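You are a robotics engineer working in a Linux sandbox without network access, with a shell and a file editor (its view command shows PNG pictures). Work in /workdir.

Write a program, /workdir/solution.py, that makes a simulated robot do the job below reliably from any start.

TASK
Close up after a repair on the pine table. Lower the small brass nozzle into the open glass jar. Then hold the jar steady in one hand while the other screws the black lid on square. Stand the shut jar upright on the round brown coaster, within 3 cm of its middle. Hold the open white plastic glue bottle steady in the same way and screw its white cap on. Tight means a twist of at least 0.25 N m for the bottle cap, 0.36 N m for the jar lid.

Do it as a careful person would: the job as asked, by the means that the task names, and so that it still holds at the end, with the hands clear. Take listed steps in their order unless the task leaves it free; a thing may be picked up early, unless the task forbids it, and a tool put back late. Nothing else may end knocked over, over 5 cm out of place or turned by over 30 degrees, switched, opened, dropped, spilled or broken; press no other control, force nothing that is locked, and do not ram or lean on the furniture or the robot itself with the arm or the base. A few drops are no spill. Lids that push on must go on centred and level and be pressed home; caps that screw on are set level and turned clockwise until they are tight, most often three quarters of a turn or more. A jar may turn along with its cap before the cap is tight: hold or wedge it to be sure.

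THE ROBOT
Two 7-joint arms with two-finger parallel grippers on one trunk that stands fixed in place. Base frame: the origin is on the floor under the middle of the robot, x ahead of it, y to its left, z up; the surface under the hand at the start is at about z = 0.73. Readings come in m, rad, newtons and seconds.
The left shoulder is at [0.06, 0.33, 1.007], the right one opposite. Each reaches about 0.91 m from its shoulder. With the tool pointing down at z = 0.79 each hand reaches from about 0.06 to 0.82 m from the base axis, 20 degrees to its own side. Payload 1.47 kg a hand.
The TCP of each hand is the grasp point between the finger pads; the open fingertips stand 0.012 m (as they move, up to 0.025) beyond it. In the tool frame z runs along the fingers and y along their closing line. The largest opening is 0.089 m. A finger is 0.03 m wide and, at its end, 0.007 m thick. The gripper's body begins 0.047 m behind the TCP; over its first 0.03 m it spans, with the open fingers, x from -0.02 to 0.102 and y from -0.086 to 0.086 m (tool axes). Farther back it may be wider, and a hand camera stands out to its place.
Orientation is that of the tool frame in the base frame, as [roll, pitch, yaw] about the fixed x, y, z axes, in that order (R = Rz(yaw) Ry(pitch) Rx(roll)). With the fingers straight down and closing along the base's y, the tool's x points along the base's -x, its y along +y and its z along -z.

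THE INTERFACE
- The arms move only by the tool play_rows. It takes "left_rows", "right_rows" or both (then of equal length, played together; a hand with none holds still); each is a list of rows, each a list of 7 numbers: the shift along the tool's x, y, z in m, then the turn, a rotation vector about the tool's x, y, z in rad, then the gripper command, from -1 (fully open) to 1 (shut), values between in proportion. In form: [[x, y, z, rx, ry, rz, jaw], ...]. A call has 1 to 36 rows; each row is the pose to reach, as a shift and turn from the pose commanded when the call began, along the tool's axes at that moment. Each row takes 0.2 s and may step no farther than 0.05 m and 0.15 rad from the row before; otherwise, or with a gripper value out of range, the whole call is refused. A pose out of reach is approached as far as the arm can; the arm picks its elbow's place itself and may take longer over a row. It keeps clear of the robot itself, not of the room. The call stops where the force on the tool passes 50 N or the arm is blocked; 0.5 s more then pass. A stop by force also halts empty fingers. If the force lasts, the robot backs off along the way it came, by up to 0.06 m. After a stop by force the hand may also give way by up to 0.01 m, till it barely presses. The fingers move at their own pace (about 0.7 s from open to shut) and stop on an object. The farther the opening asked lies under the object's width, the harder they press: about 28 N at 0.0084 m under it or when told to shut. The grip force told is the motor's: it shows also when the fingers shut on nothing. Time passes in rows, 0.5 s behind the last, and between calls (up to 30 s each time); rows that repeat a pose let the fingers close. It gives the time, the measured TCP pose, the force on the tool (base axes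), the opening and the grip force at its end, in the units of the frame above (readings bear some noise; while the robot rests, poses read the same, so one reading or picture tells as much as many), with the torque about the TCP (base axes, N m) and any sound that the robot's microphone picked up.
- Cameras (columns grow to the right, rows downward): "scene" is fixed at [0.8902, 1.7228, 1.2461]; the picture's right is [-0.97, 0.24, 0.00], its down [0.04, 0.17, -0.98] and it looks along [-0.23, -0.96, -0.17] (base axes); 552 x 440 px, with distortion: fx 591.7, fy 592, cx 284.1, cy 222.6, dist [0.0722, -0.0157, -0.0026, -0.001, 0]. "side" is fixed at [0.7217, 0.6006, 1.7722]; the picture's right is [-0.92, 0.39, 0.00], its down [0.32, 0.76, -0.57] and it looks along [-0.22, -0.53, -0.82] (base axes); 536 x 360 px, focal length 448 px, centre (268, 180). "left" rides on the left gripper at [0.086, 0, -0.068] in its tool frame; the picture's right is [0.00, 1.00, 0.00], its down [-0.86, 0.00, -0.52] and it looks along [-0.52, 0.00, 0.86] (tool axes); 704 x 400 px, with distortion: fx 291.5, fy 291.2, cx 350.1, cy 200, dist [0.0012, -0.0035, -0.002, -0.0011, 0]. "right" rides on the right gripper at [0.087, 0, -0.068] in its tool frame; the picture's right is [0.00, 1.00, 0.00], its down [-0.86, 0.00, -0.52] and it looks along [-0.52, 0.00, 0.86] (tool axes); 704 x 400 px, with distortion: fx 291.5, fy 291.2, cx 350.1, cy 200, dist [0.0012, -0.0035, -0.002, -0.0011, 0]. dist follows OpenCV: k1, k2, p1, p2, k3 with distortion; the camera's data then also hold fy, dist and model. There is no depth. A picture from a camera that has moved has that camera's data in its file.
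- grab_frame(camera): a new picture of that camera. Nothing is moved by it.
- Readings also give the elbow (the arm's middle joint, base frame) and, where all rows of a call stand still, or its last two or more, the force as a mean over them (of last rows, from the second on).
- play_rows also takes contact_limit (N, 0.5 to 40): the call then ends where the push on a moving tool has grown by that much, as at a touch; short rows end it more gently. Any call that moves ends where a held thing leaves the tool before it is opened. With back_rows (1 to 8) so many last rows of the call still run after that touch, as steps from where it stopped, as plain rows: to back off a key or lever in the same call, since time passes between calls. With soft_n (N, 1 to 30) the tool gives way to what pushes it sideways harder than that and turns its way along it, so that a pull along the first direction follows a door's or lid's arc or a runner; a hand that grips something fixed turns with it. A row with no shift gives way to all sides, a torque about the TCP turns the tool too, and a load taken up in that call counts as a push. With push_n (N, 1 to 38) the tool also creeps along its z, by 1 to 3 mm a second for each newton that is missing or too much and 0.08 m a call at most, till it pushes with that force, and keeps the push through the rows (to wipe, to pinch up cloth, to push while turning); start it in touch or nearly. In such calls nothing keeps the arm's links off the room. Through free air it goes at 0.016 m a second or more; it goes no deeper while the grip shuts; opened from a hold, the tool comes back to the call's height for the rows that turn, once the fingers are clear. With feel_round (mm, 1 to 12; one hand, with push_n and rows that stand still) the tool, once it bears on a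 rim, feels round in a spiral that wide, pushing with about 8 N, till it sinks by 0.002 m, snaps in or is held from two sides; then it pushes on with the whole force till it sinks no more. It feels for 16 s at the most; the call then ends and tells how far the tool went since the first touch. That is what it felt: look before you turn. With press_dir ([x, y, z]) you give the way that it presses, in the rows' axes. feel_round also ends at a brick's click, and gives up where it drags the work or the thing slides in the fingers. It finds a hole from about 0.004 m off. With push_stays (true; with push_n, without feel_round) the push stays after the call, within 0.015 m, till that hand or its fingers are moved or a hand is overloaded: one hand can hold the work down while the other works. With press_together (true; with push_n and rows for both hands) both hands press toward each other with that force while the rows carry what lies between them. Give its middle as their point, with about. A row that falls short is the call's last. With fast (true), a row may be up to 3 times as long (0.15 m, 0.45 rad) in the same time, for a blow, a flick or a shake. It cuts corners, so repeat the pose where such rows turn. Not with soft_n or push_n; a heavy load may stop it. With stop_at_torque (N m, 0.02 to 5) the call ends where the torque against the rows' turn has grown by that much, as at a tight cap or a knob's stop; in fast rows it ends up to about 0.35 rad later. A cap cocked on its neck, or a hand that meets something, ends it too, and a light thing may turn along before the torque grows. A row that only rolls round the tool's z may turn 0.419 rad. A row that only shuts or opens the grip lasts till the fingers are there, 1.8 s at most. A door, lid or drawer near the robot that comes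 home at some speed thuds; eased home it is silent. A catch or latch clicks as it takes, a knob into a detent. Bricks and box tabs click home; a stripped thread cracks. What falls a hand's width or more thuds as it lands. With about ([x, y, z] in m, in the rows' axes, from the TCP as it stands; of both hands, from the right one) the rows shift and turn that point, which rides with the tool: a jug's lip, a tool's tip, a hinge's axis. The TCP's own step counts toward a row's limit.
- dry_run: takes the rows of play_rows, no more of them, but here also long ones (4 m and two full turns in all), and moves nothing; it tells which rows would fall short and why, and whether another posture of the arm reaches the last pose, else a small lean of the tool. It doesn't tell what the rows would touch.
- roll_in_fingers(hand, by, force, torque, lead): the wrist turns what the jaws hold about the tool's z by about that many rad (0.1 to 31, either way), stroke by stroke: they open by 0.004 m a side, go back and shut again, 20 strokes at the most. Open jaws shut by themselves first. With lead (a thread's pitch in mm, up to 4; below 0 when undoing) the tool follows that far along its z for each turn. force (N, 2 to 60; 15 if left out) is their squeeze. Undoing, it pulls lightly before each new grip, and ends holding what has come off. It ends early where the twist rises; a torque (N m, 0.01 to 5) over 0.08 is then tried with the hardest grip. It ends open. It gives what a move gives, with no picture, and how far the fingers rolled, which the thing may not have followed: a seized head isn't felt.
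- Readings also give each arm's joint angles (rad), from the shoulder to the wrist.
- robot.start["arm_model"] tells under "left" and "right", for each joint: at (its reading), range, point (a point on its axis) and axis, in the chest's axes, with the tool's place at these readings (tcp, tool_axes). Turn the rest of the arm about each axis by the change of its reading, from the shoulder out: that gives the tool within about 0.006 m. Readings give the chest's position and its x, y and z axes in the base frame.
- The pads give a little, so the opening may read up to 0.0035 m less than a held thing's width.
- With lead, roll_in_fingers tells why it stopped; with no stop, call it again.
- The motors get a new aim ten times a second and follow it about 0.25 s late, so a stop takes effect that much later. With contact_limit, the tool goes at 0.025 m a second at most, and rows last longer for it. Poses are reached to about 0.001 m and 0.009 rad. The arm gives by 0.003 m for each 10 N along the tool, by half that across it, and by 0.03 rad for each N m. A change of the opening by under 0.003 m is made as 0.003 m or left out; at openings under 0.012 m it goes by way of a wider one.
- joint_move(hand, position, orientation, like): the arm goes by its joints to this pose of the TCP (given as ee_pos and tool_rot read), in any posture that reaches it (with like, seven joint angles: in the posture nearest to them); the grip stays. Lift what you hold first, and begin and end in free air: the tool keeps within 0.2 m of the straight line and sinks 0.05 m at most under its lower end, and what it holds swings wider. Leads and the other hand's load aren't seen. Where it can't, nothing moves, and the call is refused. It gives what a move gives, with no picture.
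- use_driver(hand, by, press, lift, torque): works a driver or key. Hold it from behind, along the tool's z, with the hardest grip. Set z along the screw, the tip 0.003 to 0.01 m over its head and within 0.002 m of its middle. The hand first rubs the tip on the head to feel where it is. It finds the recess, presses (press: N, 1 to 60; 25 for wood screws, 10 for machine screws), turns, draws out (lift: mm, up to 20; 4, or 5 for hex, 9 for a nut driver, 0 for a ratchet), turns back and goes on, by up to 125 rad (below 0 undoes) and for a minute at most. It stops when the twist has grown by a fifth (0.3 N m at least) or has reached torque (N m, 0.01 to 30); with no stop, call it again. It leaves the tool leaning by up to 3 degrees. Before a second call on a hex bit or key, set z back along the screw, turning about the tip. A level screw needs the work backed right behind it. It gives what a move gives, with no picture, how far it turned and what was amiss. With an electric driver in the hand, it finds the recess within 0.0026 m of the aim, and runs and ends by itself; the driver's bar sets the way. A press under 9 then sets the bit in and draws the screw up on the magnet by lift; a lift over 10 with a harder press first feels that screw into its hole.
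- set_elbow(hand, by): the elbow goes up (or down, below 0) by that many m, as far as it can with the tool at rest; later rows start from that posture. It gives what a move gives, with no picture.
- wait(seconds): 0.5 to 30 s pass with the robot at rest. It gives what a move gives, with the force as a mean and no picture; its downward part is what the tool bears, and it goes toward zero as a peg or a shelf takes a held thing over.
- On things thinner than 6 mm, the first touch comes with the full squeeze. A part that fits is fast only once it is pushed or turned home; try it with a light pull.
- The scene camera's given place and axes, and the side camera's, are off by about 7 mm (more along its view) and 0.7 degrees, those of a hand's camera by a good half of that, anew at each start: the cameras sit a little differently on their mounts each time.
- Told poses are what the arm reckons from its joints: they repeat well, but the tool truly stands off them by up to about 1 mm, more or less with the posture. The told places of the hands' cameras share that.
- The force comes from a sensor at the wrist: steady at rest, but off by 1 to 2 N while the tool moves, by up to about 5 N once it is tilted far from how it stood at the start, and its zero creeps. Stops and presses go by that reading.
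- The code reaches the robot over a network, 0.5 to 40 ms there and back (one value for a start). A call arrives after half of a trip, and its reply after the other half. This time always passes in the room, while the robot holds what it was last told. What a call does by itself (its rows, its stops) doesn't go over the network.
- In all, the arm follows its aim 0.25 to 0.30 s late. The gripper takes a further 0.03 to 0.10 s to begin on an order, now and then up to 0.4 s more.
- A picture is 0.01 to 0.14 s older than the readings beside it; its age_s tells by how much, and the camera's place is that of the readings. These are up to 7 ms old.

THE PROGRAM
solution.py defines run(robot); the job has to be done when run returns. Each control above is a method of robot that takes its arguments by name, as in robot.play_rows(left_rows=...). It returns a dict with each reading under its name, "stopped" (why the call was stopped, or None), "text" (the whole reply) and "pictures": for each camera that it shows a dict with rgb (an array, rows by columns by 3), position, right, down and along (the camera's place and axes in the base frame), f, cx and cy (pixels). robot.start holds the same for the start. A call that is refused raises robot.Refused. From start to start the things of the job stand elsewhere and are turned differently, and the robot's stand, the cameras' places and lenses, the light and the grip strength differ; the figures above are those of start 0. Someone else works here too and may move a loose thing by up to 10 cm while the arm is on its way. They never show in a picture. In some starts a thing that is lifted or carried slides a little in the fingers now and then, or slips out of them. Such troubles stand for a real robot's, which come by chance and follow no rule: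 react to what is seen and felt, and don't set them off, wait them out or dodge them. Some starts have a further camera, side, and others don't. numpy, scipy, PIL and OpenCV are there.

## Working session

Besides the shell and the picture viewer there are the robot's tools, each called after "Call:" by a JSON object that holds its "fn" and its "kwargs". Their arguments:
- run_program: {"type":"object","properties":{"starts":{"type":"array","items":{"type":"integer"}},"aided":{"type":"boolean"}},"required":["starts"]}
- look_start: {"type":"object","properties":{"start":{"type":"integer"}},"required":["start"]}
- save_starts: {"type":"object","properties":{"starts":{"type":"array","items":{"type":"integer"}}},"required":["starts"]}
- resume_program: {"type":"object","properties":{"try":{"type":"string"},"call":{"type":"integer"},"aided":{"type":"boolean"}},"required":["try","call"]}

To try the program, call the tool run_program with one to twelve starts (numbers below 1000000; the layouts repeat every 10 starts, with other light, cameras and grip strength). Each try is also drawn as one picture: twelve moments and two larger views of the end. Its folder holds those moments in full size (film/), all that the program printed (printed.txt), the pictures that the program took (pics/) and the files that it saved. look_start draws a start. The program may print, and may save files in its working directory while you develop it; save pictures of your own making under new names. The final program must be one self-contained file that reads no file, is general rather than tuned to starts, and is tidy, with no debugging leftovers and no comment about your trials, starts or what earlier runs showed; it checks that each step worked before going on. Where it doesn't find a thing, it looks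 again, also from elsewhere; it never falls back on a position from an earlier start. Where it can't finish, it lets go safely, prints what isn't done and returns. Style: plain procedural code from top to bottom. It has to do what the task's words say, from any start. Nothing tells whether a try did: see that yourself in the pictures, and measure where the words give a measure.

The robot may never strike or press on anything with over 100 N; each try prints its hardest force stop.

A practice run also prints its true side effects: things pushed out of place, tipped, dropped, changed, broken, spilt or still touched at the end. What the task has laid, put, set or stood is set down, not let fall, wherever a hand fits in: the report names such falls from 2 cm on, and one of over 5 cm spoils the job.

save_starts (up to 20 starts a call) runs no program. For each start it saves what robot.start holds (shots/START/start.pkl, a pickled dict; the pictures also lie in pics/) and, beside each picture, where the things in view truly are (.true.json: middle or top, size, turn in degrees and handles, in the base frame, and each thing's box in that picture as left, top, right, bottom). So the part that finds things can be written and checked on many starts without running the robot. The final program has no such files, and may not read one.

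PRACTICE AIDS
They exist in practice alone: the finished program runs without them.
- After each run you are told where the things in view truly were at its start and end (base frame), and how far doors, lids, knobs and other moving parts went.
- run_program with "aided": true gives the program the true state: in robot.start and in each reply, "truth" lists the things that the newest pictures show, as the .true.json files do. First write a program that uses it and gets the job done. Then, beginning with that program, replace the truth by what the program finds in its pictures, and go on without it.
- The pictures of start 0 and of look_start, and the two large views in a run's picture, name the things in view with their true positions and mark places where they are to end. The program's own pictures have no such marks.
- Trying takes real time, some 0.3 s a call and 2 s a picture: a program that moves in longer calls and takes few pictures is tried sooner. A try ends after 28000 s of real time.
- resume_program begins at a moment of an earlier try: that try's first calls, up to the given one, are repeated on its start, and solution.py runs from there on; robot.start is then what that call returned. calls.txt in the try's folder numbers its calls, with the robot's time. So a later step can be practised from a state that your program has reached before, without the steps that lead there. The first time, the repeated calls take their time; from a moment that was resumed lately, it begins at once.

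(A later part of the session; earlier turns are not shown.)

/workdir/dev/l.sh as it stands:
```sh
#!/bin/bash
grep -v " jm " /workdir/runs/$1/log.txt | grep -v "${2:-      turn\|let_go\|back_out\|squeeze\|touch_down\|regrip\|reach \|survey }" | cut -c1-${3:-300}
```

```bash
cd /workdir; dev/l.sh 024_start17 "let_go\|back_out\|reach \|survey \|fetch_options\|lift_clear" 230 | head -120
```

```text
[0] find_room  ->  cpu 1.8 table [ 0.653 -0.023] laptop [ 0.708 -0.041]
[13]  find_room  ->  cpu 3.5 table [ 0.653 -0.019] laptop [ 0.707 -0.039]
[13]  sort_out  ->  cpu 4.5 #2 lid [0.3886 0.0781] s0.86/2.0 err [-1.4 -1.9]; jar [ 0.4156 -0.2297] s0.79/1.5 err [-3.4 -1.7]; bottle [0.4846 0.278 ] s0.77/1.2 err [ 1.6 -0. ]; coaster [ 0.8764 -0.4142] s0.71/0.8 err [1.4 3.8]; ca
[24]   look_at left jar ->  cpu 0.4 #3 jar [ 0.4202 -0.2301] s0.76/1.0 err [ 1.2 -2.1]
[41]   look_at left jar ->  cpu 0.3 #4 jar [ 0.4196 -0.2263] s0.77/1.0 err [0.6 1.7]
[45]   look_at left jar ->  cpu 0.3 #5 jar [ 0.4166 -0.2279] s0.77/1.0 err [-2.4  0.1]
[45]  calibrate left jar ->  cpu 4.5 [ 1.7 -0.9  4.3 -1.2 -1.  -0.4] lid [0.3913 0.0804] s0.86/2.0 err [1.3 0.4]; jar [ 0.4187 -0.228 ] s0.77/1.0 err [-0.3 -0. ]; bottle [0.4836 0.2787] s0.77/1.2 err [0.6 0.7]; coaster [ 0.8764 -0
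[54]   look_at right jar ->  cpu 0.2 #6 jar [ 0.4196 -0.2235] s0.77/1.0 err [0.6 4.5]
[59]   look_at right jar ->  cpu 0.2 #7 jar [ 0.4166 -0.2287] s0.77/1.0 err [-2.4 -0.7]
[64]   look_at right jar ->  cpu 0.3 #8 jar [ 0.4219 -0.2301] s0.77/1.0 err [ 2.9 -2.1]
[64]  calibrate right jar ->  cpu 2.6 [ 1.5  1.2  0.8  4.8 -2.8 -0.8] lid [0.391  0.0785] s0.86/2.0 err [ 1.  -1.5]; jar [ 0.4192 -0.2275] s0.77/1.0 err [0.2 0.5]; bottle [0.4836 0.2787] s0.77/1.2 err [0.6 0.7]; coaster [ 0.8764 -
Next: lower the nozzle into the jar.
[64]  nozzle_options nozzle -> 1 cpu 0.9
[69]  look_at right nozzle ->  cpu 0.2 #9 nozzle [ 0.3637 -0.1199] s0.57/1.0 err [-0.3  1.1]
[74]  touch_down right -> 0.0001 cpu 0.0 p=[0.3636, -0.1196, 0.8271] F=[-0.2, -0.2, -0.3] Tz=0.01 o=0.0445 
[74]  look_at right nozzle ->  cpu 0.2 #10 nozzle [ 0.3643 -0.1208] s0.63/1.0 err [0.3 0.2]
[82]   touch_down right -> -0.0004 cpu 0.0 p=[0.3639, -0.1208, 0.7766] F=[0.1, -0.2, -0.2] Tz=0.0 o=0.0445 
[86]   squeeze right nozzle ->  cpu 0.0 p=[0.3638, -0.1208, 0.7774] F=[-0.2, -0.2, -0.3] Tz=-0.01 o=0.0141 
[86]  grasp nozzle ->  cpu 0.0 p=[0.3638, -0.1208, 0.7774] F=[-0.2, -0.2, -0.3] Tz=-0.01 o=0.0141 
[87] take nozzle ->  cpu 0.0 p=[0.364, -0.1208, 0.8269] F=[0.0, -0.2, -0.7] Tz=-0.01 o=0.0141 
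      TRUE nozzle [0.364, -0.121, 0.751] -> [0.421, -0.229, 0.902] tilt 2
[91]  look_at right jar ->  cpu 0.2 #11 jar [ 0.4188 -0.2281] s0.77/1.0 err [-0.2 -0.1]
[94]  touch_down right -> -0.0005 cpu 0.0 p=[0.4185, -0.2289, 0.8945] F=[0.0, 0.0, -0.4] Tz=0.01 o=0.0141 
      TRUE nozzle [0.421, -0.229, 0.902] -> [0.42, -0.23, 0.866] tilt 2
[94]  look_at right jar ->  cpu 0.2 #12 jar [ 0.4195 -0.2277] s0.72/0.8 err [0.5 0.3]
[102] touch_down right -> -0.0008 cpu 0.0 p=[0.4192, -0.2277, 0.8462] F=[-0.1, 0.0, -0.3] Tz=0.0 o=0.0141 
      TRUE nozzle [0.42, -0.23, 0.866] -> [0.422, -0.231, 0.755] tilt 0
[124]  sort_out  ->  cpu 5.3 #15 lid [0.3909 0.0792] s0.86/2.0 err [ 0.9 -0.8]; jar [ 0.4187 -0.2283] s0.78/1.3 err [-0.3 -0.3]; bottle [0.4835 0.2783] s0.77/1.2 err [0.5 0.3]; coaster [ 0.8735 -0.4156] s0.71/0.8 err [-1.5  2.4]; 
Next: screw the lid on the jar.
[136]  hold_options jar -> 0 cpu 19.7
[136]  hold_options jar -> 4 cpu 3.1
[136]  shifting_options lid -> 1 cpu 3.0
[136]   shifting_options lid -> 1 cpu 2.6
[169]   look_at right lid ->  cpu 0.3 #16 lid [0.3887 0.0813] s0.76/1.0 err [-1.3  1.3]
[174]   touch_down right -> 0.0006 cpu 0.0 p=[0.3882, 0.082, 0.8042] F=[0.1, -0.1, -0.1] Tz=0.01 o=0.0775 
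[174]   look_at right lid ->  cpu 0.3 #17 lid [0.3888 0.0815] s0.76/1.0 err [-1.2  1.5]
[182]    touch_down right -> -0.0004 cpu 0.0 p=[0.3888, 0.0814, 0.7532] F=[0.3, 0.0, -0.3] Tz=0.0 o=0.0775 
[186]    squeeze right lid ->  cpu 0.0 p=[0.3888, 0.0815, 0.7532] F=[0.0, 0.0, -0.3] Tz=0.0 o=0.0551 
[186]   grasp lid ->  cpu 0.0 p=[0.3888, 0.0815, 0.7532] F=[0.0, 0.0, -0.3] Tz=0.0 o=0.0551 
[187]  take lid ->  cpu 0.0 p=[0.3885, 0.0815, 0.8043] F=[0.0, 0.0, -0.3] Tz=-0.01 o=0.0551 
[200]   touch_down right -> -0.0003 cpu 0.0 p=[0.5601, -0.3395, 0.7533] F=[0.0, 0.3, -0.2] Tz=0.0 o=0.0551 stopped in row 8 (right hand): the force on the tool changed by as muc
[201]  set_down lid ->  cpu 0.0 p=[0.5601, -0.3405, 0.7534] F=[0.1, 0.2, 0.0] Tz=-0.01 o=0.0676 
[203] rearrange jar ->  cpu 9.6
      TRUE lid [0.39, 0.08, 0.737] -> [0.56, -0.342, 0.737] tilt 0
[219]  sort_out  ->  cpu 4.3 #20 lid [ 0.5603 -0.3397] s0.82/2.2 err [0.3 2.3]; jar [ 0.4185 -0.2279] s0.79/1.4 err [-0.5  0.1]; bottle [0.4834 0.2783] s0.76/1.2 err [0.4 0.3]; coaster [ 0.8742 -0.4165] s0.70/0.8 err [-0.8  1.5]; 
Next: screw the lid on the jar.
[230]  hold_options jar -> 4 cpu 5.8
[240]  look_at left jar ->  cpu 0.3 #21 jar [ 0.4185 -0.2291] s0.77/1.0 err [-0.5 -1.1]
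[245]  touch_down left -> -0.0007 cpu 0.0 p=[0.4205, -0.221, 0.829] F=[0.3, -0.2, -0.5] Tz=-0.04 o=0.0889 
[245]  look_at left jar ->  cpu 0.2 #22 jar [ 0.4184 -0.2291] s0.74/0.9 err [-0.6 -1.1]
[252]  touch_down left -> 0.0 cpu 0.0 p=[0.4205, -0.2216, 0.7897] F=[-0.2, -0.3, 0.0] Tz=0.02 o=0.0889 
[256]  squeeze left jar ->  cpu 0.0 p=[0.4206, -0.2214, 0.7906] F=[-0.2, -0.4, -0.2] Tz=0.02 o=0.0657 
[256] grasp jar ->  cpu 0.0 p=[0.4206, -0.2214, 0.7906] F=[-0.2, -0.4, -0.2] Tz=0.02 o=0.0657 
[263]  look_at right lid ->  cpu 0.4 #23 lid [ 0.5608 -0.3419] s0.74/1.0 err [0.8 0.1]
[269]  touch_down right -> 0.0009 cpu 0.0 p=[0.5608, -0.3424, 0.8045] F=[0.2, 0.1, -0.1] Tz=0.01 o=0.0775 
[269]  look_at right lid ->  cpu 0.4 #24 lid [ 0.5608 -0.3416] s0.75/1.0 err [0.8 0.4]
[276]   touch_down right -> 0.0004 cpu 0.0 p=[0.5605, -0.3415, 0.754] F=[0.0, -0.2, -0.5] Tz=0.01 o=0.0775 
[280]   squeeze right lid ->  cpu 0.0 p=[0.5616, -0.3416, 0.7543] F=[0.0, 0.1, -0.2] Tz=0.01 o=0.0551 
[280]  grasp lid ->  cpu 0.0 p=[0.5616, -0.3416, 0.7543] F=[0.0, 0.1, -0.2] Tz=0.01 o=0.0551 
[281] take lid ->  cpu 0.0 p=[0.5601, -0.3423, 0.8033] F=[0.0, -0.2, -0.5] Tz=0.0 o=0.0551 
      TRUE lid [0.56, -0.342, 0.737] -> [0.419, -0.228, 0.908] tilt 1
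[286]  look_at right jar ->  cpu 0.2 #25 jar [ 0.4192 -0.2275] s0.59/0.8 err [0.2 0.5]
[294]  touch_down right -> -0.0029 cpu 0.0 p=[0.4189, -0.2273, 0.8397] F=[-0.3, 0.1, 1.3] Tz=0.0 o=0.0547 
[294] set_on jar ->  cpu 0.0 p=[0.4189, -0.2273, 0.8397] F=[-0.3, 0.1, 1.3] Tz=0.0 o=0.0547 
[300]   squeeze right lid ->  cpu 0.0 p=[0.4184, -0.2287, 0.8424] F=[-2.4, -2.4, 1.4] Tz=0.02 o=0.0574 
[300]  regrip lid -> 0.0 cpu 0.0 p=[0.4184, -0.2287, 0.8424] F=[-2.4, -2.4, 1.4] Tz=0.02 o=0.0574 
[304]      turn 1.72 {'push_n': 4, 'stop_at_torque': 0.14} z=0.8414 yaw=-2.176 F=[-0.5, 0.2, 0.4] T=[0.02, 0.0, 0.01] To=0.06 stopped in row 11 (right hand): the torque grew by the amount asked; the command
[305]      turn 0.05 {} z=0.8413 yaw=-2.22 F=[-0.6, 0.2, -0.2] T=[0.03, 0.01, 0.02] To=0.04 
[306]      turn 0.05 {} z=0.8414 yaw=-2.269 F=[-1.0, 0.3, 0.0] T=[0.04, 0.04, 0.02] To=0.07 
[306]      turn 0.05 {} z=0.8414 yaw=-2.32 F=[-2.4, 0.8, 0.6] T=[0.07, 0.07, 0.05] To=0.06 
[308]      turn 0.05 {} z=0.8414 yaw=-2.368 F=[-1.9, 1.8, -0.4] T=[0.02, 0.01, 0.02] To=0.03 
[309]      turn 0.40 {'push_n': 4, 'stop_at_torque': 0.14} z=0.841 yaw=-2.763 F=[-5.5, 3.5, 6.3] T=[0.13, 0.14, 0.11] To=-0.03 
[315]      turn -1.71 {} z=0.8388 yaw=-1.06 F=[0.1, 0.1, -0.4] T=[-0.01, 0.01, -0.01] To=0.02 
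[318]   squeeze right lid -> !! cpu 0.0 p=[0.4196, -0.2272, 0.8428] F=[2.9, 0.2, -0.6] Tz=0.08 o=0.0486 
[318]  regrip lid -> !! cpu 0.0 p=[0.4196, -0.2272, 0.8428] F=[2.9, 0.2, -0.6] Tz=0.08 o=0.0486 
[318] screw jar -> !! cpu 0.1 p=[0.4196, -0.2272, 0.8428] F=[2.9, 0.2, -0.6] Tz=0.08 o=0.0486 
Setback: the right hand shut to 0.049 m, which is not the lid's width.
[352]  sort_out  ->  cpu 2.7 #28 shut jar [ 0.4215 -0.2229] s0.55/1.4 err [0.5 3.1]; bottle [0.4836 0.2781] s0.77/1.2 err [0.6 0.1]; coaster [ 0.8748 -0.4169] s0.70/0.8 err [-0.2  1.1]; cap [0.3912 0.2791] s0.75/1.0 err [ 1.2 -0.9
Next: screw the lid on the jar.
[362]  hold_options jar -> 4 cpu 3.1
[369]  look_at left jar ->  cpu 0.2 #29 shut jar [ 0.4199 -0.2234] s0.48/1.0 err [-1.1  2.6]
[374]  touch_down left -> -0.0006 cpu 0.0 p=[0.4217, -0.2158, 0.8291] F=[0.0, 0.0, 0.0] Tz=0.01 o=0.0889 
[374]  look_at left jar ->  cpu 0.2 #30 shut jar [ 0.4189 -0.2196] s0.51/0.7 err [-2.1  6.4]
[381]  touch_down left -> -0.0004 cpu 0.0 p=[0.4214, -0.2112, 0.7893] F=[-0.3, 0.0, 0.2] Tz=0.04 o=0.0889 
[384]  squeeze left jar ->  cpu 0.0 p=[0.4211, -0.2115, 0.7902] F=[0.9, 0.3, 0.0] Tz=0.0 o=0.0657 
[384] grasp jar ->  cpu 0.0 p=[0.4211, -0.2115, 0.7902] F=[0.9, 0.3, 0.0] Tz=0.0 o=0.0657 
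[390]  look_at right jar ->  cpu 0.3 #31 shut jar [ 0.4176 -0.2281] s0.53/1.0 err [-3.4 -2.1]
[393]  look_at right jar ->  cpu 0.2 #32 shut jar [ 0.4183 -0.2285] s0.56/1.0 err [-2.7 -2.5]
[398]  touch_down right -> 0.0004 cpu 0.0 p=[0.4184, -0.2288, 0.858] F=[0.0, 0.1, -0.3] Tz=0.0 o=0.0889 
[398]  look_at right jar ->  cpu 0.3 #33 shut jar [ 0.4189 -0.2286] s0.46/1.0 err [-2.1 -2.6]
[405]   squeeze right lid -> !! cpu 0.0 p=[0.4184, -0.2287, 0.8436] F=[-2.7, -1.7, 1.0] Tz=-0.05 o=0.0502 
[405]  regrip lid -> !! cpu 0.0 p=[0.4184, -0.2287, 0.8436] F=[-2.7, -1.7, 1.0] Tz=-0.05 o=0.0502 
[405] screw jar -> !! cpu 0.0 p=[0.4184, -0.2287, 0.8436] F=[-2.7, -1.7, 1.0] Tz=-0.05 o=0.0502 
Setback: the right hand shut to 0.050 m, which is not the lid's width.
   REFUSED it found no way there; nothing moved
   JM FAIL left from [0.543, 0.595, 0.147, 1.876, 1.792, 1.19, -2.506] to [0.245, -0.329, -0.533, 2.27, 0.008, 1.398, -2.571] got [0.543, 0.595, 0.147, 1.876, 1.792, 1.19, -2.506] other [-0.475, -0.351, 0.714, 2.449, 0.272, 0.984,
      TRUE nozzle [0.424, -0.23, 0.755] -> [0.42, -0.231, 0.755] tilt 0
      TRUE jar [0.421, -0.226, 0.779] -> [0.417, -0.228, 0.779] tilt 0
[437]  sort_out  ->  cpu 3.3 #36 shut jar [ 0.4179 -0.2238] s0.55/1.4 err [0.9 4.2]; bottle [0.4836 0.2782] s0.78/1.2 err [0.6 0.2]; coaster [ 0.8726 -0.4158] s0.71/0.8 err [-2.4  2.2]; cap [0.3916 0.279 ] s0.75/1.0 err [ 1.6 -1. 
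Next: screw the lid on the jar.
[447]  hold_options jar -> 4 cpu 3.3
[454]  look_at left jar -> None cpu 0.3 #37 shut jar [ 0.4179 -0.2238] s0.55/1.4 err [0.9 4.2]
[460]   look_at left jar ->  cpu 0.3 #38 shut jar [ 0.4128 -0.2277] s0.51/1.0 err [-4.2  0.3]
[460]  look_around left jar ->  cpu 0.5 p=[0.3086, -0.2238, 0.988] F=[-0.4, 0.2, 0.1] Tz=-0.02 o=0.0885 
[465]  hold_options jar -> 4 cpu 3.3
[473]  look_at left jar ->  cpu 0.3 #39 shut jar [ 0.4156 -0.2249] s0.48/1.0 err [-1.4  3.1]
[478]  touch_down left -> 0.0001 cpu 0.0 p=[0.4183, -0.2166, 0.8298] F=[-0.4, -0.3, 0.1] Tz=0.05 o=0.0885 
[478]  look_at left jar ->  cpu 0.2 #40 shut jar [ 0.4147 -0.2149] s0.54/0.7 err [-2.3 13.1]
[483]  hold_options jar -> 4 cpu 3.1
[490]  look_at left jar ->  cpu 0.2 #41 shut jar [ 0.4161 -0.2238] s0.48/1.0 err [-0.9  4.2]
[495]  hold_options jar -> 4 cpu 3.3
[503]  look_at left jar ->  cpu 0.3 #42 shut jar [ 0.4161 -0.2252] s0.39/1.0 err [-0.9  2.8]
[508]  touch_down left -> -0.0004 cpu 0.0 p=[0.4171, -0.2167, 0.8293] F=[-0.4, -0.1, 0.2] Tz=0.04 o=0.0885 
[508]  look_at left jar ->  cpu 0.3 #43 shut jar [ 0.4132 -0.2124] s0.49/0.7 err [-3.8 15.6]
[513]  hold_options jar -> 4 cpu 3.3
[521]  look_at left jar ->  cpu 0.3 #44 shut jar [ 0.4156 -0.2221] s0.42/1.0 err [-1.4  5.9]
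Setback: the jar was found somewhere else at every look.
[539]  sort_out  ->  cpu 3.0 #47 shut jar [ 0.4016 -0.2693] s0.54/1.0 err [-15.4 -41.3]; bottle [0.4835 0.2783] s0.76/1.2 err [0.5 0.3]; coaster [ 0.873  -0.4174] s0.71/0.8 err [-2.   0.6]; cap [0.3913 0.2795] s0.75/1.0 err [ 1.3 
Next: screw the lid on the jar.
[548]  hold_options jar -> 4 cpu 3.0
```

```bash
cd /workdir && cut -c1-420 /tmp/mk/j2.txt /tmp/mk/ly.txt; grep -h "JM FAIL\|JM SETBACK\|REFUSED\|LEANT" runs/024_*/log.txt | cut -c1-250
```

```text
24 OK  end sim 371s calls 207 pics 37 cpu 59s ['jar: right screws, stroke 1.53, hold heading -105', 'carry jar', 'bottle: left screws, stroke 2.10, hold heading 120'] [('coaster', array([ 0.884, -0.368])), ('lid', array([ 0.291, -0.067]))]
28 OK  end sim 365s calls 202 pics 37 cpu 77s ['jar: right screws, stroke 1.72, hold heading -105', 'carry jar', 'bottle: left screws, stroke 2.10, hold heading 135'] [('bottle', array([0.322, 0.113])), ('nozzle', array([0.378, 0.066]))]
20 OK  end sim 365s calls 204 pics 37 cpu 37s ['jar: left screws, stroke 1.53, hold heading 150', 'carry jar', 'bottle: left screws, stroke 2.10, hold heading 0'] [('jar', array([0.377, 0.025])), ('nozzle', array([ 0.394, -0.054]))]
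21 OK  end sim 371s calls 200 pics 37 cpu 26s ['jar: left screws, stroke 1.91, hold heading 75', 'carry jar', 'bottle: left screws, stroke 2.10, hold heading 15'] [('jar', array([0.471, 0.011])), ('bottle', array([0.663, 0.223]))]
22 OK  end sim 362s calls 197 pics 37 cpu 26s ['jar: left screws, stroke 1.91, hold heading 135', 'carry jar', 'bottle: left screws, stroke 2.10, hold heading 120'] [('bottle', array([0.373, 0.159])), ('lid', array([0.432, 0.059]))]
23 OK  end sim 347s calls 192 pics 37 cpu 32s ['jar: right screws, stroke 1.91, hold heading -120', 'carry jar', 'bottle: right screws, stroke 2.10, hold heading -90'] [('coaster', array([ 0.704, -0.381])), ('lid', array([ 0.249, -0.097]))]
25 OK  end sim 365s calls 205 pics 37 cpu 124s ['jar: right screws, stroke 1.15, hold heading -120', 'carry jar', 'bottle: left screws, stroke 2.10, hold heading 120'] [('lid', array([0.256, 0.186])), ('bottle', array([0.43 , 0.326]))]
26 OK  end sim 360s calls 202 pics 37 cpu 72s ['jar: left screws, stroke 1.53, hold heading 150', 'carry jar', 'bottle: right screws, stroke 2.10, hold heading -105'] [('jar', array([ 0.416, -0.21 ])), ('cap', array([0.262, 0.328]))]
27 OK  end sim 426s calls 231 pics 42 cpu 127s ['jar: right screws, stroke 1.91, hold heading -0', 'carry jar', 'carry cap', 'bottle: left screws, stroke 2.10, hold heading 15'] [('bottle', array([0.565, 0.242])), ('jar', array([ 0.479, -0.224]))]
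29 OK  end sim 359s calls 203 pics 37 cpu 170s ['jar: left screws, stroke 1.91, hold heading 165', 'carry jar', 'bottle: left screws, stroke 2.10, hold heading 120'] [('jar', array([ 0.327, -0.216])), ('cap', array([0.459, 0.098]))]
30 OK  end sim 346s calls 189 pics 37 cpu 85s ['jar: left screws, stroke 1.91, hold heading 165', 'carry jar', 'bottle: left screws, stroke 2.10, hold heading 75'] [('jar', array([ 0.373, -0.014])), ('nozzle', array([ 0.355, -0.096]))]
31 OK  end sim 376s calls 207 pics 37 cpu 56s ['jar: left screws, stroke 1.34, hold heading 135', 'carry jar', 'bottle: left screws, stroke 2.10, hold heading 15'] [('nozzle', array([ 0.314, -0.301])), ('lid', array([0.396, 0.128]))]
32 OK  end sim 356s calls 204 pics 37 cpu 46s ['jar: left screws, stroke 1.53, hold heading 135', 'carry jar', 'bottle: right screws, stroke 2.10, hold heading -120'] [('coaster', array([ 0.736, -0.303])), ('lid', array([0.437, 0.05 ]))]
33 OK  end sim 345s calls 196 pics 37 cpu 52s ['jar: left screws, stroke 1.15, hold heading 120', 'carry jar', 'bottle: right screws, stroke 2.10, hold heading -90'] [('nozzle', array([ 0.422, -0.405])), ('bottle', array([0.349, 0.143]))]
35 OK  end sim 369s calls 199 pics 37 cpu 71s ['jar: left screws, stroke 1.34, hold heading 90', 'carry jar', 'bottle: left screws, stroke 2.10, hold heading 15'] [('cap', array([0.342, 0.332])), ('bottle', array([0.468, 0.233]))]
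36 OK  end sim 363s calls 199 pics 37 cpu 79s ['jar: left screws, stroke 1.72, hold heading 150', 'carry jar', 'bottle: left screws, stroke 2.10, hold heading 105'] [('jar', array([ 0.367, -0.074])), ('bottle', array([0.46, 0.14]))]
37 OK  end sim 413s calls 224 pics 42 cpu 193s ['carry lid', 'jar: right screws, stroke 1.91, hold heading -105', 'carry jar', 'bottle: left screws, stroke 2.10, hold heading 105'] [('cap', array([0.359, 0.346])), ('coaster', array([ 0.897, -0.367]))]
39 OK  end sim 410s calls 234 pics 42 cpu 97s ['carry lid', 'jar: right screws, stroke 2.10, hold heading -120', 'carry jar', 'bottle: left screws, stroke 2.10, hold heading 90'] [('lid', array([ 0.362, -0.037])), ('bottle', array([0.526, 0.177]))]
40 OK  end sim 412s calls 225 pics 42 cpu 150s ['jar: left screws, stroke 1.91, hold heading 120', 'carry jar', 'carry cap', 'bottle: left screws, stroke 2.10, hold heading 0'] [('cap', array([0.356, 0.269])), ('bottle', array([0.587, 0.231]))]
41 OK  end sim 370s calls 199 pics 37 cpu 129s ['jar: left screws, stroke 1.53, hold heading 150', 'carry jar', 'bottle: left screws, stroke 2.10, hold heading 15'] [('bottle', array([0.512, 0.224])), ('jar', array([ 0.393, -0.125]))]
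42 OK  end sim 362s calls 201 pics 37 cpu 44s ['jar: left screws, stroke 1.91, hold heading 165', 'carry jar', 'bottle: right screws, stroke 2.10, hold heading -120'] [('cap', array([0.323, 0.213])), ('lid', array([0.427, 0.053]))]
43 OK  end sim 343s calls 187 pics 37 cpu 42s ['jar: right screws, stroke 1.72, hold heading -90', 'carry jar', 'bottle: right screws, stroke 2.10, hold heading -75'] [('coaster', array([ 0.578, -0.4  ])), ('bottle', array([0.436, 0.195]))]
44 OK  end sim 414s calls 225 pics 42 cpu 107s ['jar: right screws, stroke 1.91, hold heading -135', 'carry jar', 'carry cap', 'bottle: left screws, stroke 2.10, hold heading 150'] [('cap', array([0.342, 0.155])), ('jar', array([ 0.395, -0.141]))]
45 OK  end sim 360s calls 202 pics 37 cpu 53s ['jar: left screws, stroke 1.15, hold heading 105', 'carry jar', 'bottle: left screws, stroke 2.10, hold heading 105'] [('coaster', array([ 0.633, -0.381])), ('lid', array([0.252, 0.077]))]
46 OK  end sim 351s calls 198 pics 37 cpu 54s ['jar: left screws, stroke 1.91, hold heading 180', 'carry jar', 'bottle: left screws, stroke 2.10, hold heading 120'] [('nozzle', array([0.378, 0.021])), ('jar', array([ 0.376, -0.187]))]
47 OK  end sim 406s calls 224 pics 42 cpu 73s ['carry lid', 'jar: right screws, stroke 1.72, hold heading -120', 'carry jar', 'bottle: left screws, stroke 2.10, hold heading 105'] [('coaster', array([ 0.903, -0.33 ])), ('jar', array([ 0.36 , -0.233]))]
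48 OK  end sim 366s calls 203 pics 37 cpu 71s ['jar: right screws, stroke 1.53, hold heading -105', 'carry jar', 'bottle: left screws, stroke 2.10, hold heading 120'] [('cap', array([0.364, 0.141])), ('coaster', array([ 0.737, -0.308]))]
49 OK  end sim 398s calls 225 pics 42 cpu 92s ['carry lid', 'jar: right screws, stroke 1.72, hold heading -120', 'carry jar', 'bottle: left screws, stroke 2.10, hold heading 105'] [('nozzle', array([ 0.698, -0.459])), ('lid', array([ 0.465, -0.112]))]
100 OK  end sim 369s calls 201 pics 37 cpu 33s ['jar: left screws, stroke 1.72, hold heading 120', 'carry jar', 'bottle: left screws, stroke 2.10, hold heading 15'] 
101 OK  end sim 366s calls 195 pics 36 cpu 34s ['jar: left screws, stroke 1.91, hold heading 135', 'carry jar', 'bottle: left screws, stroke 2.10, hold heading 15'] 
102 OK  end sim 368s calls 194 pics 36 cpu 41s ['jar: left screws, stroke 1.91, hold heading 165', 'carry jar', 'bottle: left screws, stroke 2.10, hold heading 120'] 
103 OK  end sim 342s calls 185 pics 36 cpu 30s ['jar: right screws, stroke 1.91, hold heading -120', 'carry jar', 'bottle: right screws, stroke 2.10, hold heading -90'] 
104 OK  end sim 440s calls 234 pics 41 cpu 77s ['Setback: the lid cannot be fetched.', 'jar: right screws, stroke 1.34, hold heading -120', 'carry jar', 'bottle: left screws, stroke 2.10, hold heading 135'] 
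105 OK  end sim 358s calls 197 pics 37 cpu 47s ['jar: left screws, stroke 1.15, hold heading 105', 'carry jar', 'bottle: left screws, stroke 2.10, hold heading 105'] 
106 OK  end sim 386s calls 211 pics 36 cpu 134s ['jar: left screws, stroke 1.15, hold heading 105', 'carry jar', 'bottle: left screws, stroke 2.10, hold heading 120'] 
107 OK  end sim 423s calls 234 pics 42 cpu 96s ['carry lid', 'jar: right screws, stroke 1.91, hold heading -105', 'carry jar', 'bottle: left screws, stroke 2.10, hold heading 105'] 
108 OK  end sim 462s calls 252 pics 46 cpu 274s ['Setback: the lid cannot be fetched.', 'Setback: the lid cannot be fetched.', 'jar: right screws, stroke 1.53, hold heading -105', 'carry jar', 'bottle: left screws, stroke 2.10, hold heading 135'] 
109 OK  end sim 435s calls 235 pics 44 cpu 105s ['Setback: no way was found to take the nozzle.', 'carry lid', 'jar: right screws, stroke 1.72, hold heading -120', 'carry jar', 'bottle: left screws, stroke 2.10, hold heading 105'] 
110 OK  end sim 419s calls 233 pics 42 cpu 111s ['jar: left screws, stroke 1.53, hold heading 90', 'carry jar', 'carry cap', 'bottle: left screws, stroke 2.10, hold heading 15'] 
111 OK  end sim 430s calls 228 pics 41 cpu 78s ['carry nozzle', 'jar: left screws, stroke 1.34, hold heading 135', 'carry jar', 'bottle: left screws, stroke 2.10, hold heading 15'] 
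112 OK  end sim 484s calls 251 pics 46 cpu 81s ['carry nozzle', 'Setback: no clear way was found for the right arm.', 'jar: left screws, stroke 1.72, hold heading 165', 'carry jar', 'bottle: left screws, stroke 2.10, hold heading 120'] 
113 OK  end sim 342s calls 186 pics 36 cpu 31s ['jar: right screws, stroke 1.91, hold heading -120', 'carry jar', 'bottle: right screws, stroke 2.10, hold heading -90'] 
114 OK  end sim 414s calls 224 pics 42 cpu 189s ['jar: right screws, stroke 1.34, hold heading -120', 'carry jar', 'Setback: the cap cannot be fetched.', 'bottle: left screws, stroke 2.10, hold heading 120'] 
115 OK  end sim 360s calls 202 pics 36 cpu 65s ['jar: left screws, stroke 1.15, hold heading 120', 'carry jar', 'bottle: left screws, stroke 2.10, hold heading 105'] 
116 OK  end sim 377s calls 206 pics 36 cpu 92s ['jar: left screws, stroke 1.34, hold heading 120', 'carry jar', 'bottle: left screws, stroke 2.10, hold heading 15'] 
117 OK  end sim 426s calls 236 pics 42 cpu 146s ['carry lid', 'jar: right screws, stroke 1.53, hold heading -105', 'carry jar', 'bottle: left screws, stroke 2.10, hold heading 105'] 
118 OK  end sim 383s calls 213 pics 36 cpu 103s ['jar: right screws, stroke 1.53, hold heading -105', 'carry jar', 'bottle: left screws, stroke 2.10, hold heading 135'] 
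119 OK  end sim 409s calls 230 pics 42 cpu 93s ['carry lid', 'jar: right screws, stroke 1.91, hold heading -120', 'carry jar', 'bottle: left screws, stroke 2.10, hold heading 105'] 
   JM FAIL right from [-0.059, -0.017, 0.386, 1.936, -0.145, 1.194, 1.393] to [0.824, 0.019, -0.248, 1.791, -0.239, 1.815, 2.669] got [0.08, 0.021, 0.501, 1.789, -0.246, 1.819, 2.681] other [2.246, -0.644, -1.553, 1.644, -0.272, 1.918, -2.347] gap 0.
   JM FAIL right from [0.08, 0.021, 0.501, 1.789, -0.246, 1.819, 2.681] to [0.824, 0.019, -0.248, 1.791, -0.239, 1.815, 2.669] got [0.08, 0.023, 0.501, 1.787, -0.246, 1.82, 2.679] other [2.246, -0.644, -1.553, 1.644, -0.272, 1.918, -2.347] gap 0.057
   REFUSED it found no way there; nothing moved
   JM FAIL left from [0.543, 0.595, 0.147, 1.876, 1.792, 1.19, -2.506] to [0.245, -0.329, -0.533, 2.27, 0.008, 1.398, -2.571] got [0.543, 0.595, 0.147, 1.876, 1.792, 1.19, -2.506] other [-0.475, -0.351, 0.714, 2.449, 0.272, 0.984, 0.84] gap 0.0
```

```bash
cd /workdir/dev && python v0.py "show(['024s17:24:lid','024s17:25:jar','024s17:27:jar','024s17:29:jar','024s17:30:jar','024s17:31:jar','024s17:33:jar','024s17:38:jar'],4,400,zoom=0.6)
for k in (24,25,26,27,28,29,33,38):
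    s=shots('024s17')[k]; print(k,s['seen'],s['truth']['lid'],s['truth']['jar']['centre'])
"; grep -n "TRUE lid" ../runs/024_start17/log.txt
```

```text
24 ['nozzle', 'jar', 'coaster', 'bottle', 'lid'] {'name': 'jar lid', 'centre': [0.56, -0.342, 0.737], 'size': [0.056, 0.056, 0.015], 'yaw': -149.0, 'tilt': 0, 'foot_top_z': [0.73, 0.745]} [0.419, -0.228, 0.779]
25 ['nozzle', 'jar', 'coaster', 'bottle', 'lid'] {'name': 'jar lid', 'centre': [0.419, -0.228, 0.908], 'size': [0.056, 0.056, 0.015], 'yaw': -138.0, 'tilt': 1, 'foot_top_z': [0.899, 0.916]} [0.419, -0.228, 0.779]
26 [] {'name': 'jar lid', 'centre': [0.419, -0.228, 0.908], 'size': [0.056, 0.056, 0.015], 'yaw': -138.0, 'tilt': 1, 'foot_top_z': [0.899, 0.916]} [0.419, -0.228, 0.779]
27 ['nozzle', 'jar', 'coaster', 'bottle', 'cap'] {'name': 'jar lid', 'centre': [0.419, -0.228, 0.908], 'size': [0.056, 0.056, 0.015], 'yaw': -138.0, 'tilt': 1, 'foot_top_z': [0.899, 0.916]} [0.421, -0.226, 0.779]
28 [] {'name': 'jar lid', 'centre': [0.419, -0.228, 0.908], 'size': [0.056, 0.056, 0.015], 'yaw': -138.0, 'tilt': 1, 'foot_top_z': [0.899, 0.916]} [0.421, -0.226, 0.779]
29 [] {'name': 'jar lid', 'centre': [0.419, -0.228, 0.908], 'size': [0.056, 0.056, 0.015], 'yaw': -138.0, 'tilt': 1, 'foot_top_z': [0.899, 0.916]} [0.421, -0.226, 0.779]
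33 [] {'name': 'jar lid', 'centre': [0.419, -0.228, 0.908], 'size': [0.056, 0.056, 0.015], 'yaw': -138.0, 'tilt': 1, 'foot_top_z': [0.899, 0.916]} [0.421, -0.226, 0.779]
38 [] {'name': 'jar lid', 'centre': [0.419, -0.228, 0.908], 'size': [0.056, 0.056, 0.015], 'yaw': -138.0, 'tilt': 1, 'foot_top_z': [0.899, 0.916]} [0.417, -0.228, 0.779]
151:      TRUE lid [0.39, 0.08, 0.737] -> [0.56, -0.342, 0.737] tilt 0
193:      TRUE lid [0.56, -0.342, 0.737] -> [0.419, -0.228, 0.908] tilt 1
```

View /workdir/dev/a.png

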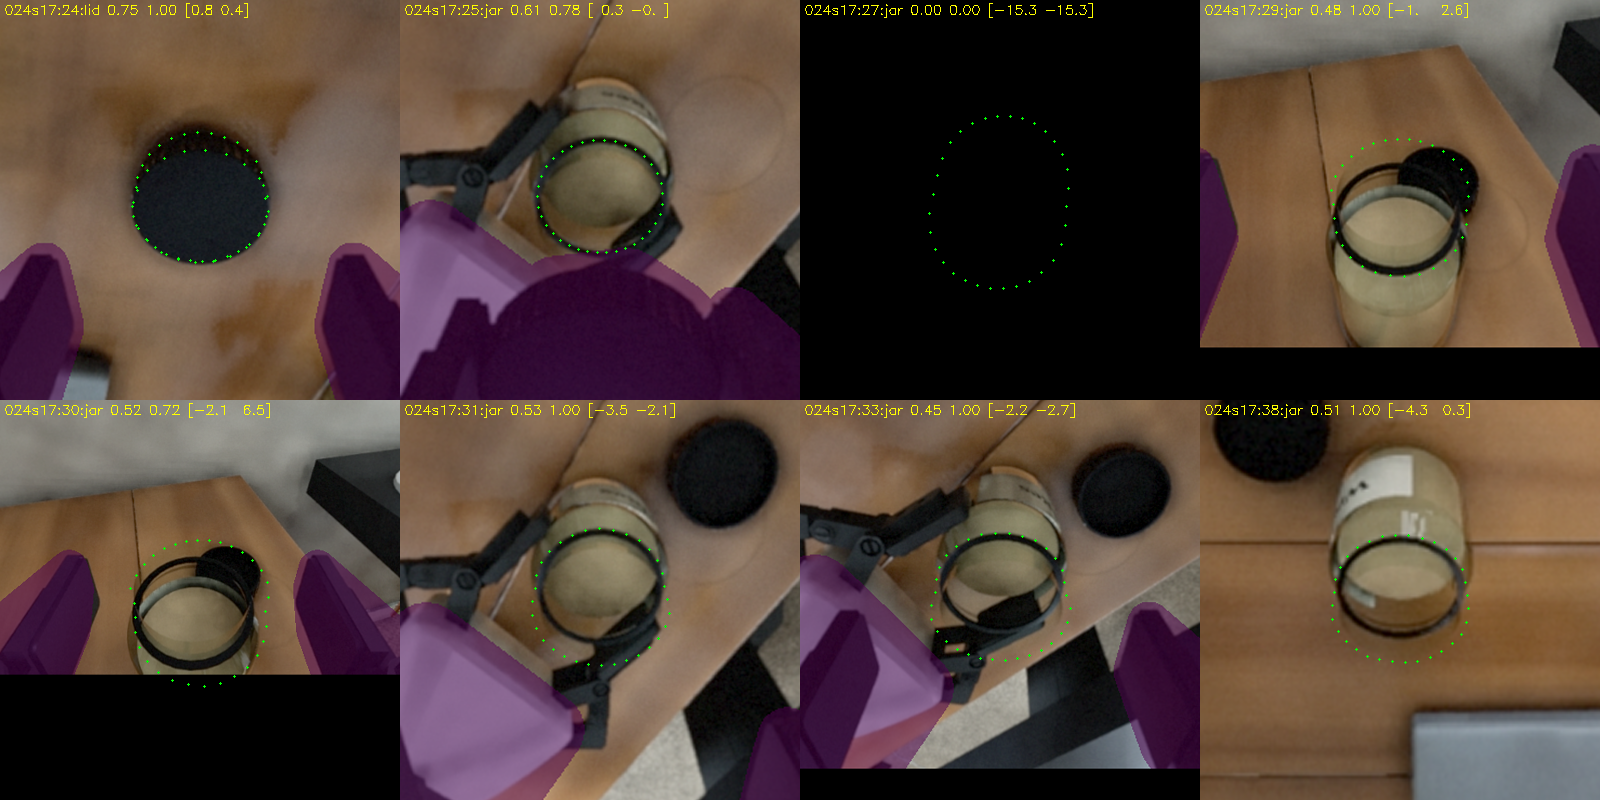

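```bash
cd /workdir && for r in runs/022_* runs/024_*; do echo "== $r"; grep -B3 -A4 " set_on " $r/log.txt | grep "touch_down\|set_on\|squeeze" | sed -e 's/cpu [0-9.]* //' | cut -c1-150; done; grep -n " 28[0-9]\.\| 29[0-9]\.\| 30[0-9]\." runs/024_start17/calls.txt
```

```text
== runs/022_start0
[198]  touch_down left -> 0.0004 p=[0.4468, 0.0366, 0.843] F=[-0.2, 0.9, 0.0] Tz=-0.01 o=0.0552 stopped in row 10 (left hand): the force on the tool c
[198] set_on jar ->  p=[0.4468, 0.0366, 0.843] F=[-0.2, 0.9, 0.0] Tz=-0.01 o=0.0552 stopped in row 10 (left hand): the force on the tool changed by as
[204]   squeeze left lid ->  p=[0.4471, 0.0367, 0.8427] F=[0.1, 0.2, 0.0] Tz=-0.01 o=0.0552 
[440] set_on bottle ->  p=[0.6555, 0.2211, 0.8861] F=[0.0, -0.3, -0.2] Tz=-0.02 o=0.0364 stopped in row 8 (left hand): it sank and bears again, or is 
[444]   squeeze left cap ->  p=[0.6557, 0.2211, 0.8852] F=[0.0, 0.1, -0.5] Tz=-0.01 o=0.0364 
== runs/022_start1
[208] set_on jar ->  p=[0.4015, -0.0308, 0.8438] F=[0.9, 0.1, 0.7] Tz=0.0 o=0.056 stopped in row 8 (left hand): it sank and bears again, or is held fr
[214]   squeeze left lid ->  p=[0.4018, -0.0309, 0.8425] F=[0.0, 0.1, 0.2] Tz=0.01 o=0.056 
[528]  touch_down left -> -0.0008 p=[0.5914, 0.2287, 0.8844] F=[1.1, 0.4, -3.9] Tz=0.06 o=0.0364 stopped in row 9 (left hand): the force on the tool c
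[528] set_on bottle ->  p=[0.5914, 0.2287, 0.8844] F=[1.1, 0.4, -3.9] Tz=0.06 o=0.0364 stopped in row 9 (left hand): the force on the tool changed by 
[534]   squeeze left cap ->  p=[0.5915, 0.2284, 0.8861] F=[0.2, -0.1, -0.2] Tz=0.02 o=0.0364 
== runs/022_start4
[243]  touch_down right -> 0.0036 p=[0.4413, -0.2117, 0.8462] F=[-0.5, 0.3, -0.1] Tz=0.0 o=0.0553 stopped in row 3 (right hand): the force on the tool
[243] set_on jar ->  p=[0.4413, -0.2117, 0.8462] F=[-0.5, 0.3, -0.1] Tz=0.0 o=0.0553 stopped in row 3 (right hand): the force on the tool changed by a
[249]   squeeze right lid ->  p=[0.4406, -0.2122, 0.8427] F=[-3.1, 0.4, 0.6] Tz=0.0 o=0.056 
[1342] set_on bottle ->  p=[0.269, 0.1336, 0.8853] F=[-1.4, -0.3, -0.1] Tz=0.01 o=0.036 stopped in row 8 (right hand): it sank and bears again, or is 
[1348]   squeeze right cap ->  p=[0.2692, 0.1334, 0.8854] F=[-0.6, -0.2, -0.1] Tz=0.01 o=0.036 
== runs/022_start5
[200]  touch_down left -> 0.0023 p=[0.3749, -0.0637, 0.8449] F=[0.3, 0.2, 1.2] Tz=0.0 o=0.0549 stopped in row 3 (left hand): the force on the tool cha
[200] set_on jar ->  p=[0.3749, -0.0637, 0.8449] F=[0.3, 0.2, 1.2] Tz=0.0 o=0.0549 stopped in row 3 (left hand): the force on the tool changed by as m
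[205]   squeeze left lid ->  p=[0.375, -0.0643, 0.8438] F=[-0.3, -1.0, 3.0] Tz=0.0 o=0.0553 
[449] set_on bottle ->  p=[0.3949, 0.2332, 0.8832] F=[1.7, 1.0, 0.9] Tz=0.0 o=0.0364 stopped in row 8 (left hand): it sank and bears again, or is held
[455]   squeeze left cap ->  p=[0.3954, 0.233, 0.8857] F=[1.0, 0.8, 0.7] Tz=0.0 o=0.0364 
== runs/022_start6
[213] set_on jar ->  p=[0.4369, -0.1204, 0.8433] F=[-0.1, -0.3, 0.1] Tz=0.02 o=0.0547 stopped in row 8 (left hand): it sank and bears again, or is hel
[219]   squeeze left lid ->  p=[0.437, -0.1204, 0.8434] F=[-0.2, 0.1, 0.0] Tz=0.02 o=0.0547 
[500]  touch_down left -> -0.0001 p=[0.4147, 0.1839, 0.8851] F=[0.6, 0.0, 0.7] Tz=0.01 o=0.0364 stopped in row 7 (left hand): the force on the tool ch
[500] set_on bottle ->  p=[0.4147, 0.1839, 0.8851] F=[0.6, 0.0, 0.7] Tz=0.01 o=0.0364 stopped in row 7 (left hand): the force on the tool changed by a
[505]   squeeze left cap ->  p=[0.4149, 0.184, 0.8852] F=[-0.4, -0.5, 0.2] Tz=0.0 o=0.0364 
== runs/022_start8
[314]  touch_down right -> 0.001 p=[0.4614, -0.2117, 0.8436] F=[0.3, 0.7, -0.4] Tz=0.02 o=0.0561 stopped in row 7 (right hand): the force on the tool 
[314] set_on jar ->  p=[0.4614, -0.2117, 0.8436] F=[0.3, 0.7, -0.4] Tz=0.02 o=0.0561 stopped in row 7 (right hand): the force on the tool changed by a
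[320]   squeeze right lid ->  p=[0.4613, -0.2119, 0.8424] F=[-0.3, 0.1, -0.4] Tz=0.03 o=0.0561 
== runs/024_start10
[250] set_on jar -> !! p=[0.4476, 0.0362, 0.8495] F=[0.0, -0.2, -0.3] Tz=0.0 o=0.0556 stopped in row 8 (left hand): it sank and bears again, or is hel
[380] set_on jar ->  p=[0.4441, 0.0345, 0.8428] F=[1.2, -0.1, 0.0] Tz=0.0 o=0.0553 stopped in row 8 (left hand): it sank and bears again, or is held f
[386]   squeeze left lid ->  p=[0.444, 0.0344, 0.8435] F=[-0.2, -0.5, 2.4] Tz=-0.01 o=0.0553 
[617] set_on bottle ->  p=[0.6542, 0.2191, 0.8815] F=[0.7, -1.0, 0.4] Tz=-0.01 o=0.0364 stopped in row 8 (left hand): it sank and bears again, or is h
[622]   squeeze left cap ->  p=[0.6544, 0.2193, 0.8856] F=[-0.2, -0.4, 0.4] Tz=-0.01 o=0.0364 
== runs/024_start11
[204] set_on jar ->  p=[0.4011, -0.031, 0.843] F=[-0.5, 0.0, 0.2] Tz=0.03 o=0.056 stopped in row 8 (left hand): it sank and bears again, or is held fr
[209]   squeeze left lid ->  p=[0.4014, -0.0315, 0.8433] F=[-2.2, -1.0, 2.6] Tz=0.02 o=0.056 
[437] set_on bottle ->  p=[0.5932, 0.232, 0.8847] F=[-0.1, -0.8, 0.4] Tz=-0.01 o=0.0368 stopped in row 8 (left hand): it sank and bears again, or is h
[442]   squeeze left cap ->  p=[0.5934, 0.2319, 0.8848] F=[-0.2, -0.3, -0.4] Tz=0.0 o=0.0364 
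== runs/024_start12
[187]  touch_down left -> 0.0096 p=[0.348, -0.0525, 0.8522] F=[-0.3, -0.3, 0.1] Tz=0.01 o=0.0555 stopped in row 3 (left hand): the force on the tool c
[190] set_on jar ->  p=[0.3483, -0.053, 0.844] F=[-1.8, 1.0, 5.1] Tz=0.03 o=0.0555 
[196]   squeeze left lid ->  p=[0.3472, -0.0532, 0.8417] F=[-2.4, 3.6, 2.4] Tz=0.02 o=0.0555 
[418]  touch_down right -> -0.0006 p=[0.4121, 0.2193, 0.8846] F=[-0.5, -0.2, 0.6] Tz=0.01 o=0.0369 stopped in row 10 (right hand): the force on the to
[418] set_on bottle ->  p=[0.4121, 0.2193, 0.8846] F=[-0.5, -0.2, 0.6] Tz=0.01 o=0.0369 stopped in row 10 (right hand): the force on the tool changed 
[423]   squeeze right cap ->  p=[0.4127, 0.2194, 0.8849] F=[-0.4, 0.1, -0.2] Tz=0.01 o=0.0369 
== runs/024_start13
[188]  touch_down right -> 0.0002 p=[0.3755, -0.1433, 0.8428] F=[0.2, -0.2, 1.0] Tz=0.0 o=0.0561 stopped in row 8 (right hand): the force on the tool 
[188] set_on jar ->  p=[0.3755, -0.1433, 0.8428] F=[0.2, -0.2, 1.0] Tz=0.0 o=0.0561 stopped in row 8 (right hand): the force on the tool changed by as
[194]   squeeze right lid ->  p=[0.3756, -0.1435, 0.8431] F=[0.0, 0.5, 0.5] Tz=0.0 o=0.0561 
[394]  touch_down right -> 0.0004 p=[0.3441, 0.2187, 0.8856] F=[-0.7, 2.2, 1.0] Tz=0.01 o=0.0363 stopped in row 7 (right hand): the force on the tool 
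[394] set_on bottle ->  p=[0.3441, 0.2187, 0.8856] F=[-0.7, 2.2, 1.0] Tz=0.01 o=0.0363 stopped in row 7 (right hand): the force on the tool changed by
[400]   squeeze right cap ->  p=[0.3436, 0.219, 0.8851] F=[0.6, 0.7, 0.7] Tz=0.01 o=0.0363 
== runs/024_start14
[209] set_on jar ->  p=[0.441, -0.2117, 0.844] F=[0.4, 0.6, -0.8] Tz=0.01 o=0.0556 stopped in row 8 (right hand): it sank and bears again, or is held 
[214]   squeeze right lid ->  p=[0.4411, -0.2112, 0.8434] F=[-0.3, -0.1, 0.3] Tz=0.0 o=0.0556 
[528]  touch_down left -> -0.0003 p=[0.267, 0.1299, 0.8849] F=[-0.6, 0.2, 0.2] Tz=0.01 o=0.0368 stopped in row 10 (left hand): the force on the tool c
[528] set_on bottle ->  p=[0.267, 0.1299, 0.8849] F=[-0.6, 0.2, 0.2] Tz=0.01 o=0.0368 stopped in row 10 (left hand): the force on the tool changed by 
[532]   squeeze left cap ->  p=[0.267, 0.1299, 0.885] F=[0.3, 0.1, -0.2] Tz=0.01 o=0.0368 
== runs/024_start15
[185]  touch_down left -> 0.0008 p=[0.3727, -0.0657, 0.8434] F=[0.2, 0.3, 0.2] Tz=-0.01 o=0.056 stopped in row 7 (left hand): the force on the tool ch
[185] set_on jar ->  p=[0.3727, -0.0657, 0.8434] F=[0.2, 0.3, 0.2] Tz=-0.01 o=0.056 stopped in row 7 (left hand): the force on the tool changed by as 
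[191]   squeeze left lid ->  p=[0.3724, -0.0659, 0.8436] F=[0.0, 0.2, 0.3] Tz=0.0 o=0.056 
[419] set_on bottle ->  p=[0.3938, 0.2326, 0.8845] F=[-1.3, 0.5, 1.0] Tz=0.0 o=0.0368 stopped in row 8 (left hand): it sank and bears again, or is hel
[426]   squeeze left cap ->  p=[0.3938, 0.2329, 0.8853] F=[-0.9, 0.6, 0.2] Tz=-0.01 o=0.0368 
== runs/024_start16
[198]  touch_down left -> 0.0008 p=[0.4372, -0.1204, 0.8434] F=[-0.2, -0.6, 0.5] Tz=-0.01 o=0.0551 stopped in row 7 (left hand): the force on the tool
[198] set_on jar ->  p=[0.4372, -0.1204, 0.8434] F=[-0.2, -0.6, 0.5] Tz=-0.01 o=0.0551 stopped in row 7 (left hand): the force on the tool changed by 
[203]   squeeze left lid ->  p=[0.4371, -0.1202, 0.8427] F=[0.2, 0.0, -0.2] Tz=0.0 o=0.0551 
[426] set_on bottle ->  p=[0.4148, 0.1843, 0.8846] F=[-0.2, 0.1, 0.7] Tz=0.01 o=0.0363 stopped in row 8 (left hand): it sank and bears again, or is he
[431]   squeeze left cap ->  p=[0.4148, 0.1833, 0.8847] F=[0.4, 0.0, 0.0] Tz=0.0 o=0.0366 
== runs/024_start17
[294]  touch_down right -> -0.0029 p=[0.4189, -0.2273, 0.8397] F=[-0.3, 0.1, 1.3] Tz=0.0 o=0.0547 
[294] set_on jar ->  p=[0.4189, -0.2273, 0.8397] F=[-0.3, 0.1, 1.3] Tz=0.0 o=0.0547 
[300]   squeeze right lid ->  p=[0.4184, -0.2287, 0.8424] F=[-2.4, -2.4, 1.4] Tz=0.02 o=0.0574 
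== runs/024_start18
[314]  touch_down right -> 0.0081 p=[0.4596, -0.2085, 0.8507] F=[0.7, -0.2, 0.1] Tz=0.0 o=0.0552 stopped in row 3 (right hand): the force on the tool 
[316] set_on jar ->  p=[0.4601, -0.209, 0.8423] F=[-1.7, -1.7, 8.5] Tz=0.0 o=0.0552 
[322]   squeeze right lid ->  p=[0.4602, -0.209, 0.8427] F=[-0.3, -0.7, 0.3] Tz=0.0 o=0.0552 
[539] set_on bottle ->  p=[0.2711, 0.1034, 0.885] F=[-0.2, -0.8, 0.3] Tz=0.02 o=0.0364 stopped in row 8 (left hand): it sank and bears again, or is he
[544]   squeeze left cap ->  p=[0.2714, 0.103, 0.8854] F=[-0.1, -0.4, -0.2] Tz=0.02 o=0.0364 
== runs/024_start19
[330]  touch_down right -> 0.0013 p=[0.3329, -0.2725, 0.8439] F=[-1.1, -0.5, -0.2] Tz=0.0 o=0.0562 stopped in row 3 (right hand): the force on the too
[330] set_on jar ->  p=[0.3329, -0.2725, 0.8439] F=[-1.1, -0.5, -0.2] Tz=0.0 o=0.0562 stopped in row 3 (right hand): the force on the tool changed by 
[336]   squeeze right lid ->  p=[0.333, -0.2725, 0.8427] F=[-0.1, -0.5, -0.3] Tz=0.0 o=0.0562 
[546]  touch_down left -> -0.0042 p=[0.5103, 0.2329, 0.881] F=[0.9, 1.1, -0.2] Tz=0.02 o=0.0363 
[546] set_on bottle ->  p=[0.5103, 0.2329, 0.881] F=[0.9, 1.1, -0.2] Tz=0.02 o=0.0363 
[551]   squeeze left cap ->  p=[0.5105, 0.2331, 0.8853] F=[0.0, 0.5, 0.1] Tz=0.0 o=0.0363 
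156:156 280.2 s play_rows
157:157 281.2 s play_rows
158:158 282.0 s play_rows
159:159 283.3 s play_rows
160:160 285.0 s joint_move
161:161 286.3 s joint_move
162:162 286.3 s grab_frame
163:163 289.4 s play_rows
164:164 290.2 s play_rows
165:165 291.0 s play_rows
166:166 291.7 s play_rows
167:167 294.3 s play_rows
168:168 295.7 s play_rows
169:169 296.4 s play_rows
170:170 297.2 s play_rows
171:171 298.0 s play_rows
172:172 298.7 s play_rows
173:173 300.1 s play_rows
174:174 303.6 s play_rows
175:175 304.6 s play_rows
176:176 305.6 s play_rows
177:177 306.5 s play_rows
178:178 307.5 s play_rows
179:179 309.3 s play_rows
```

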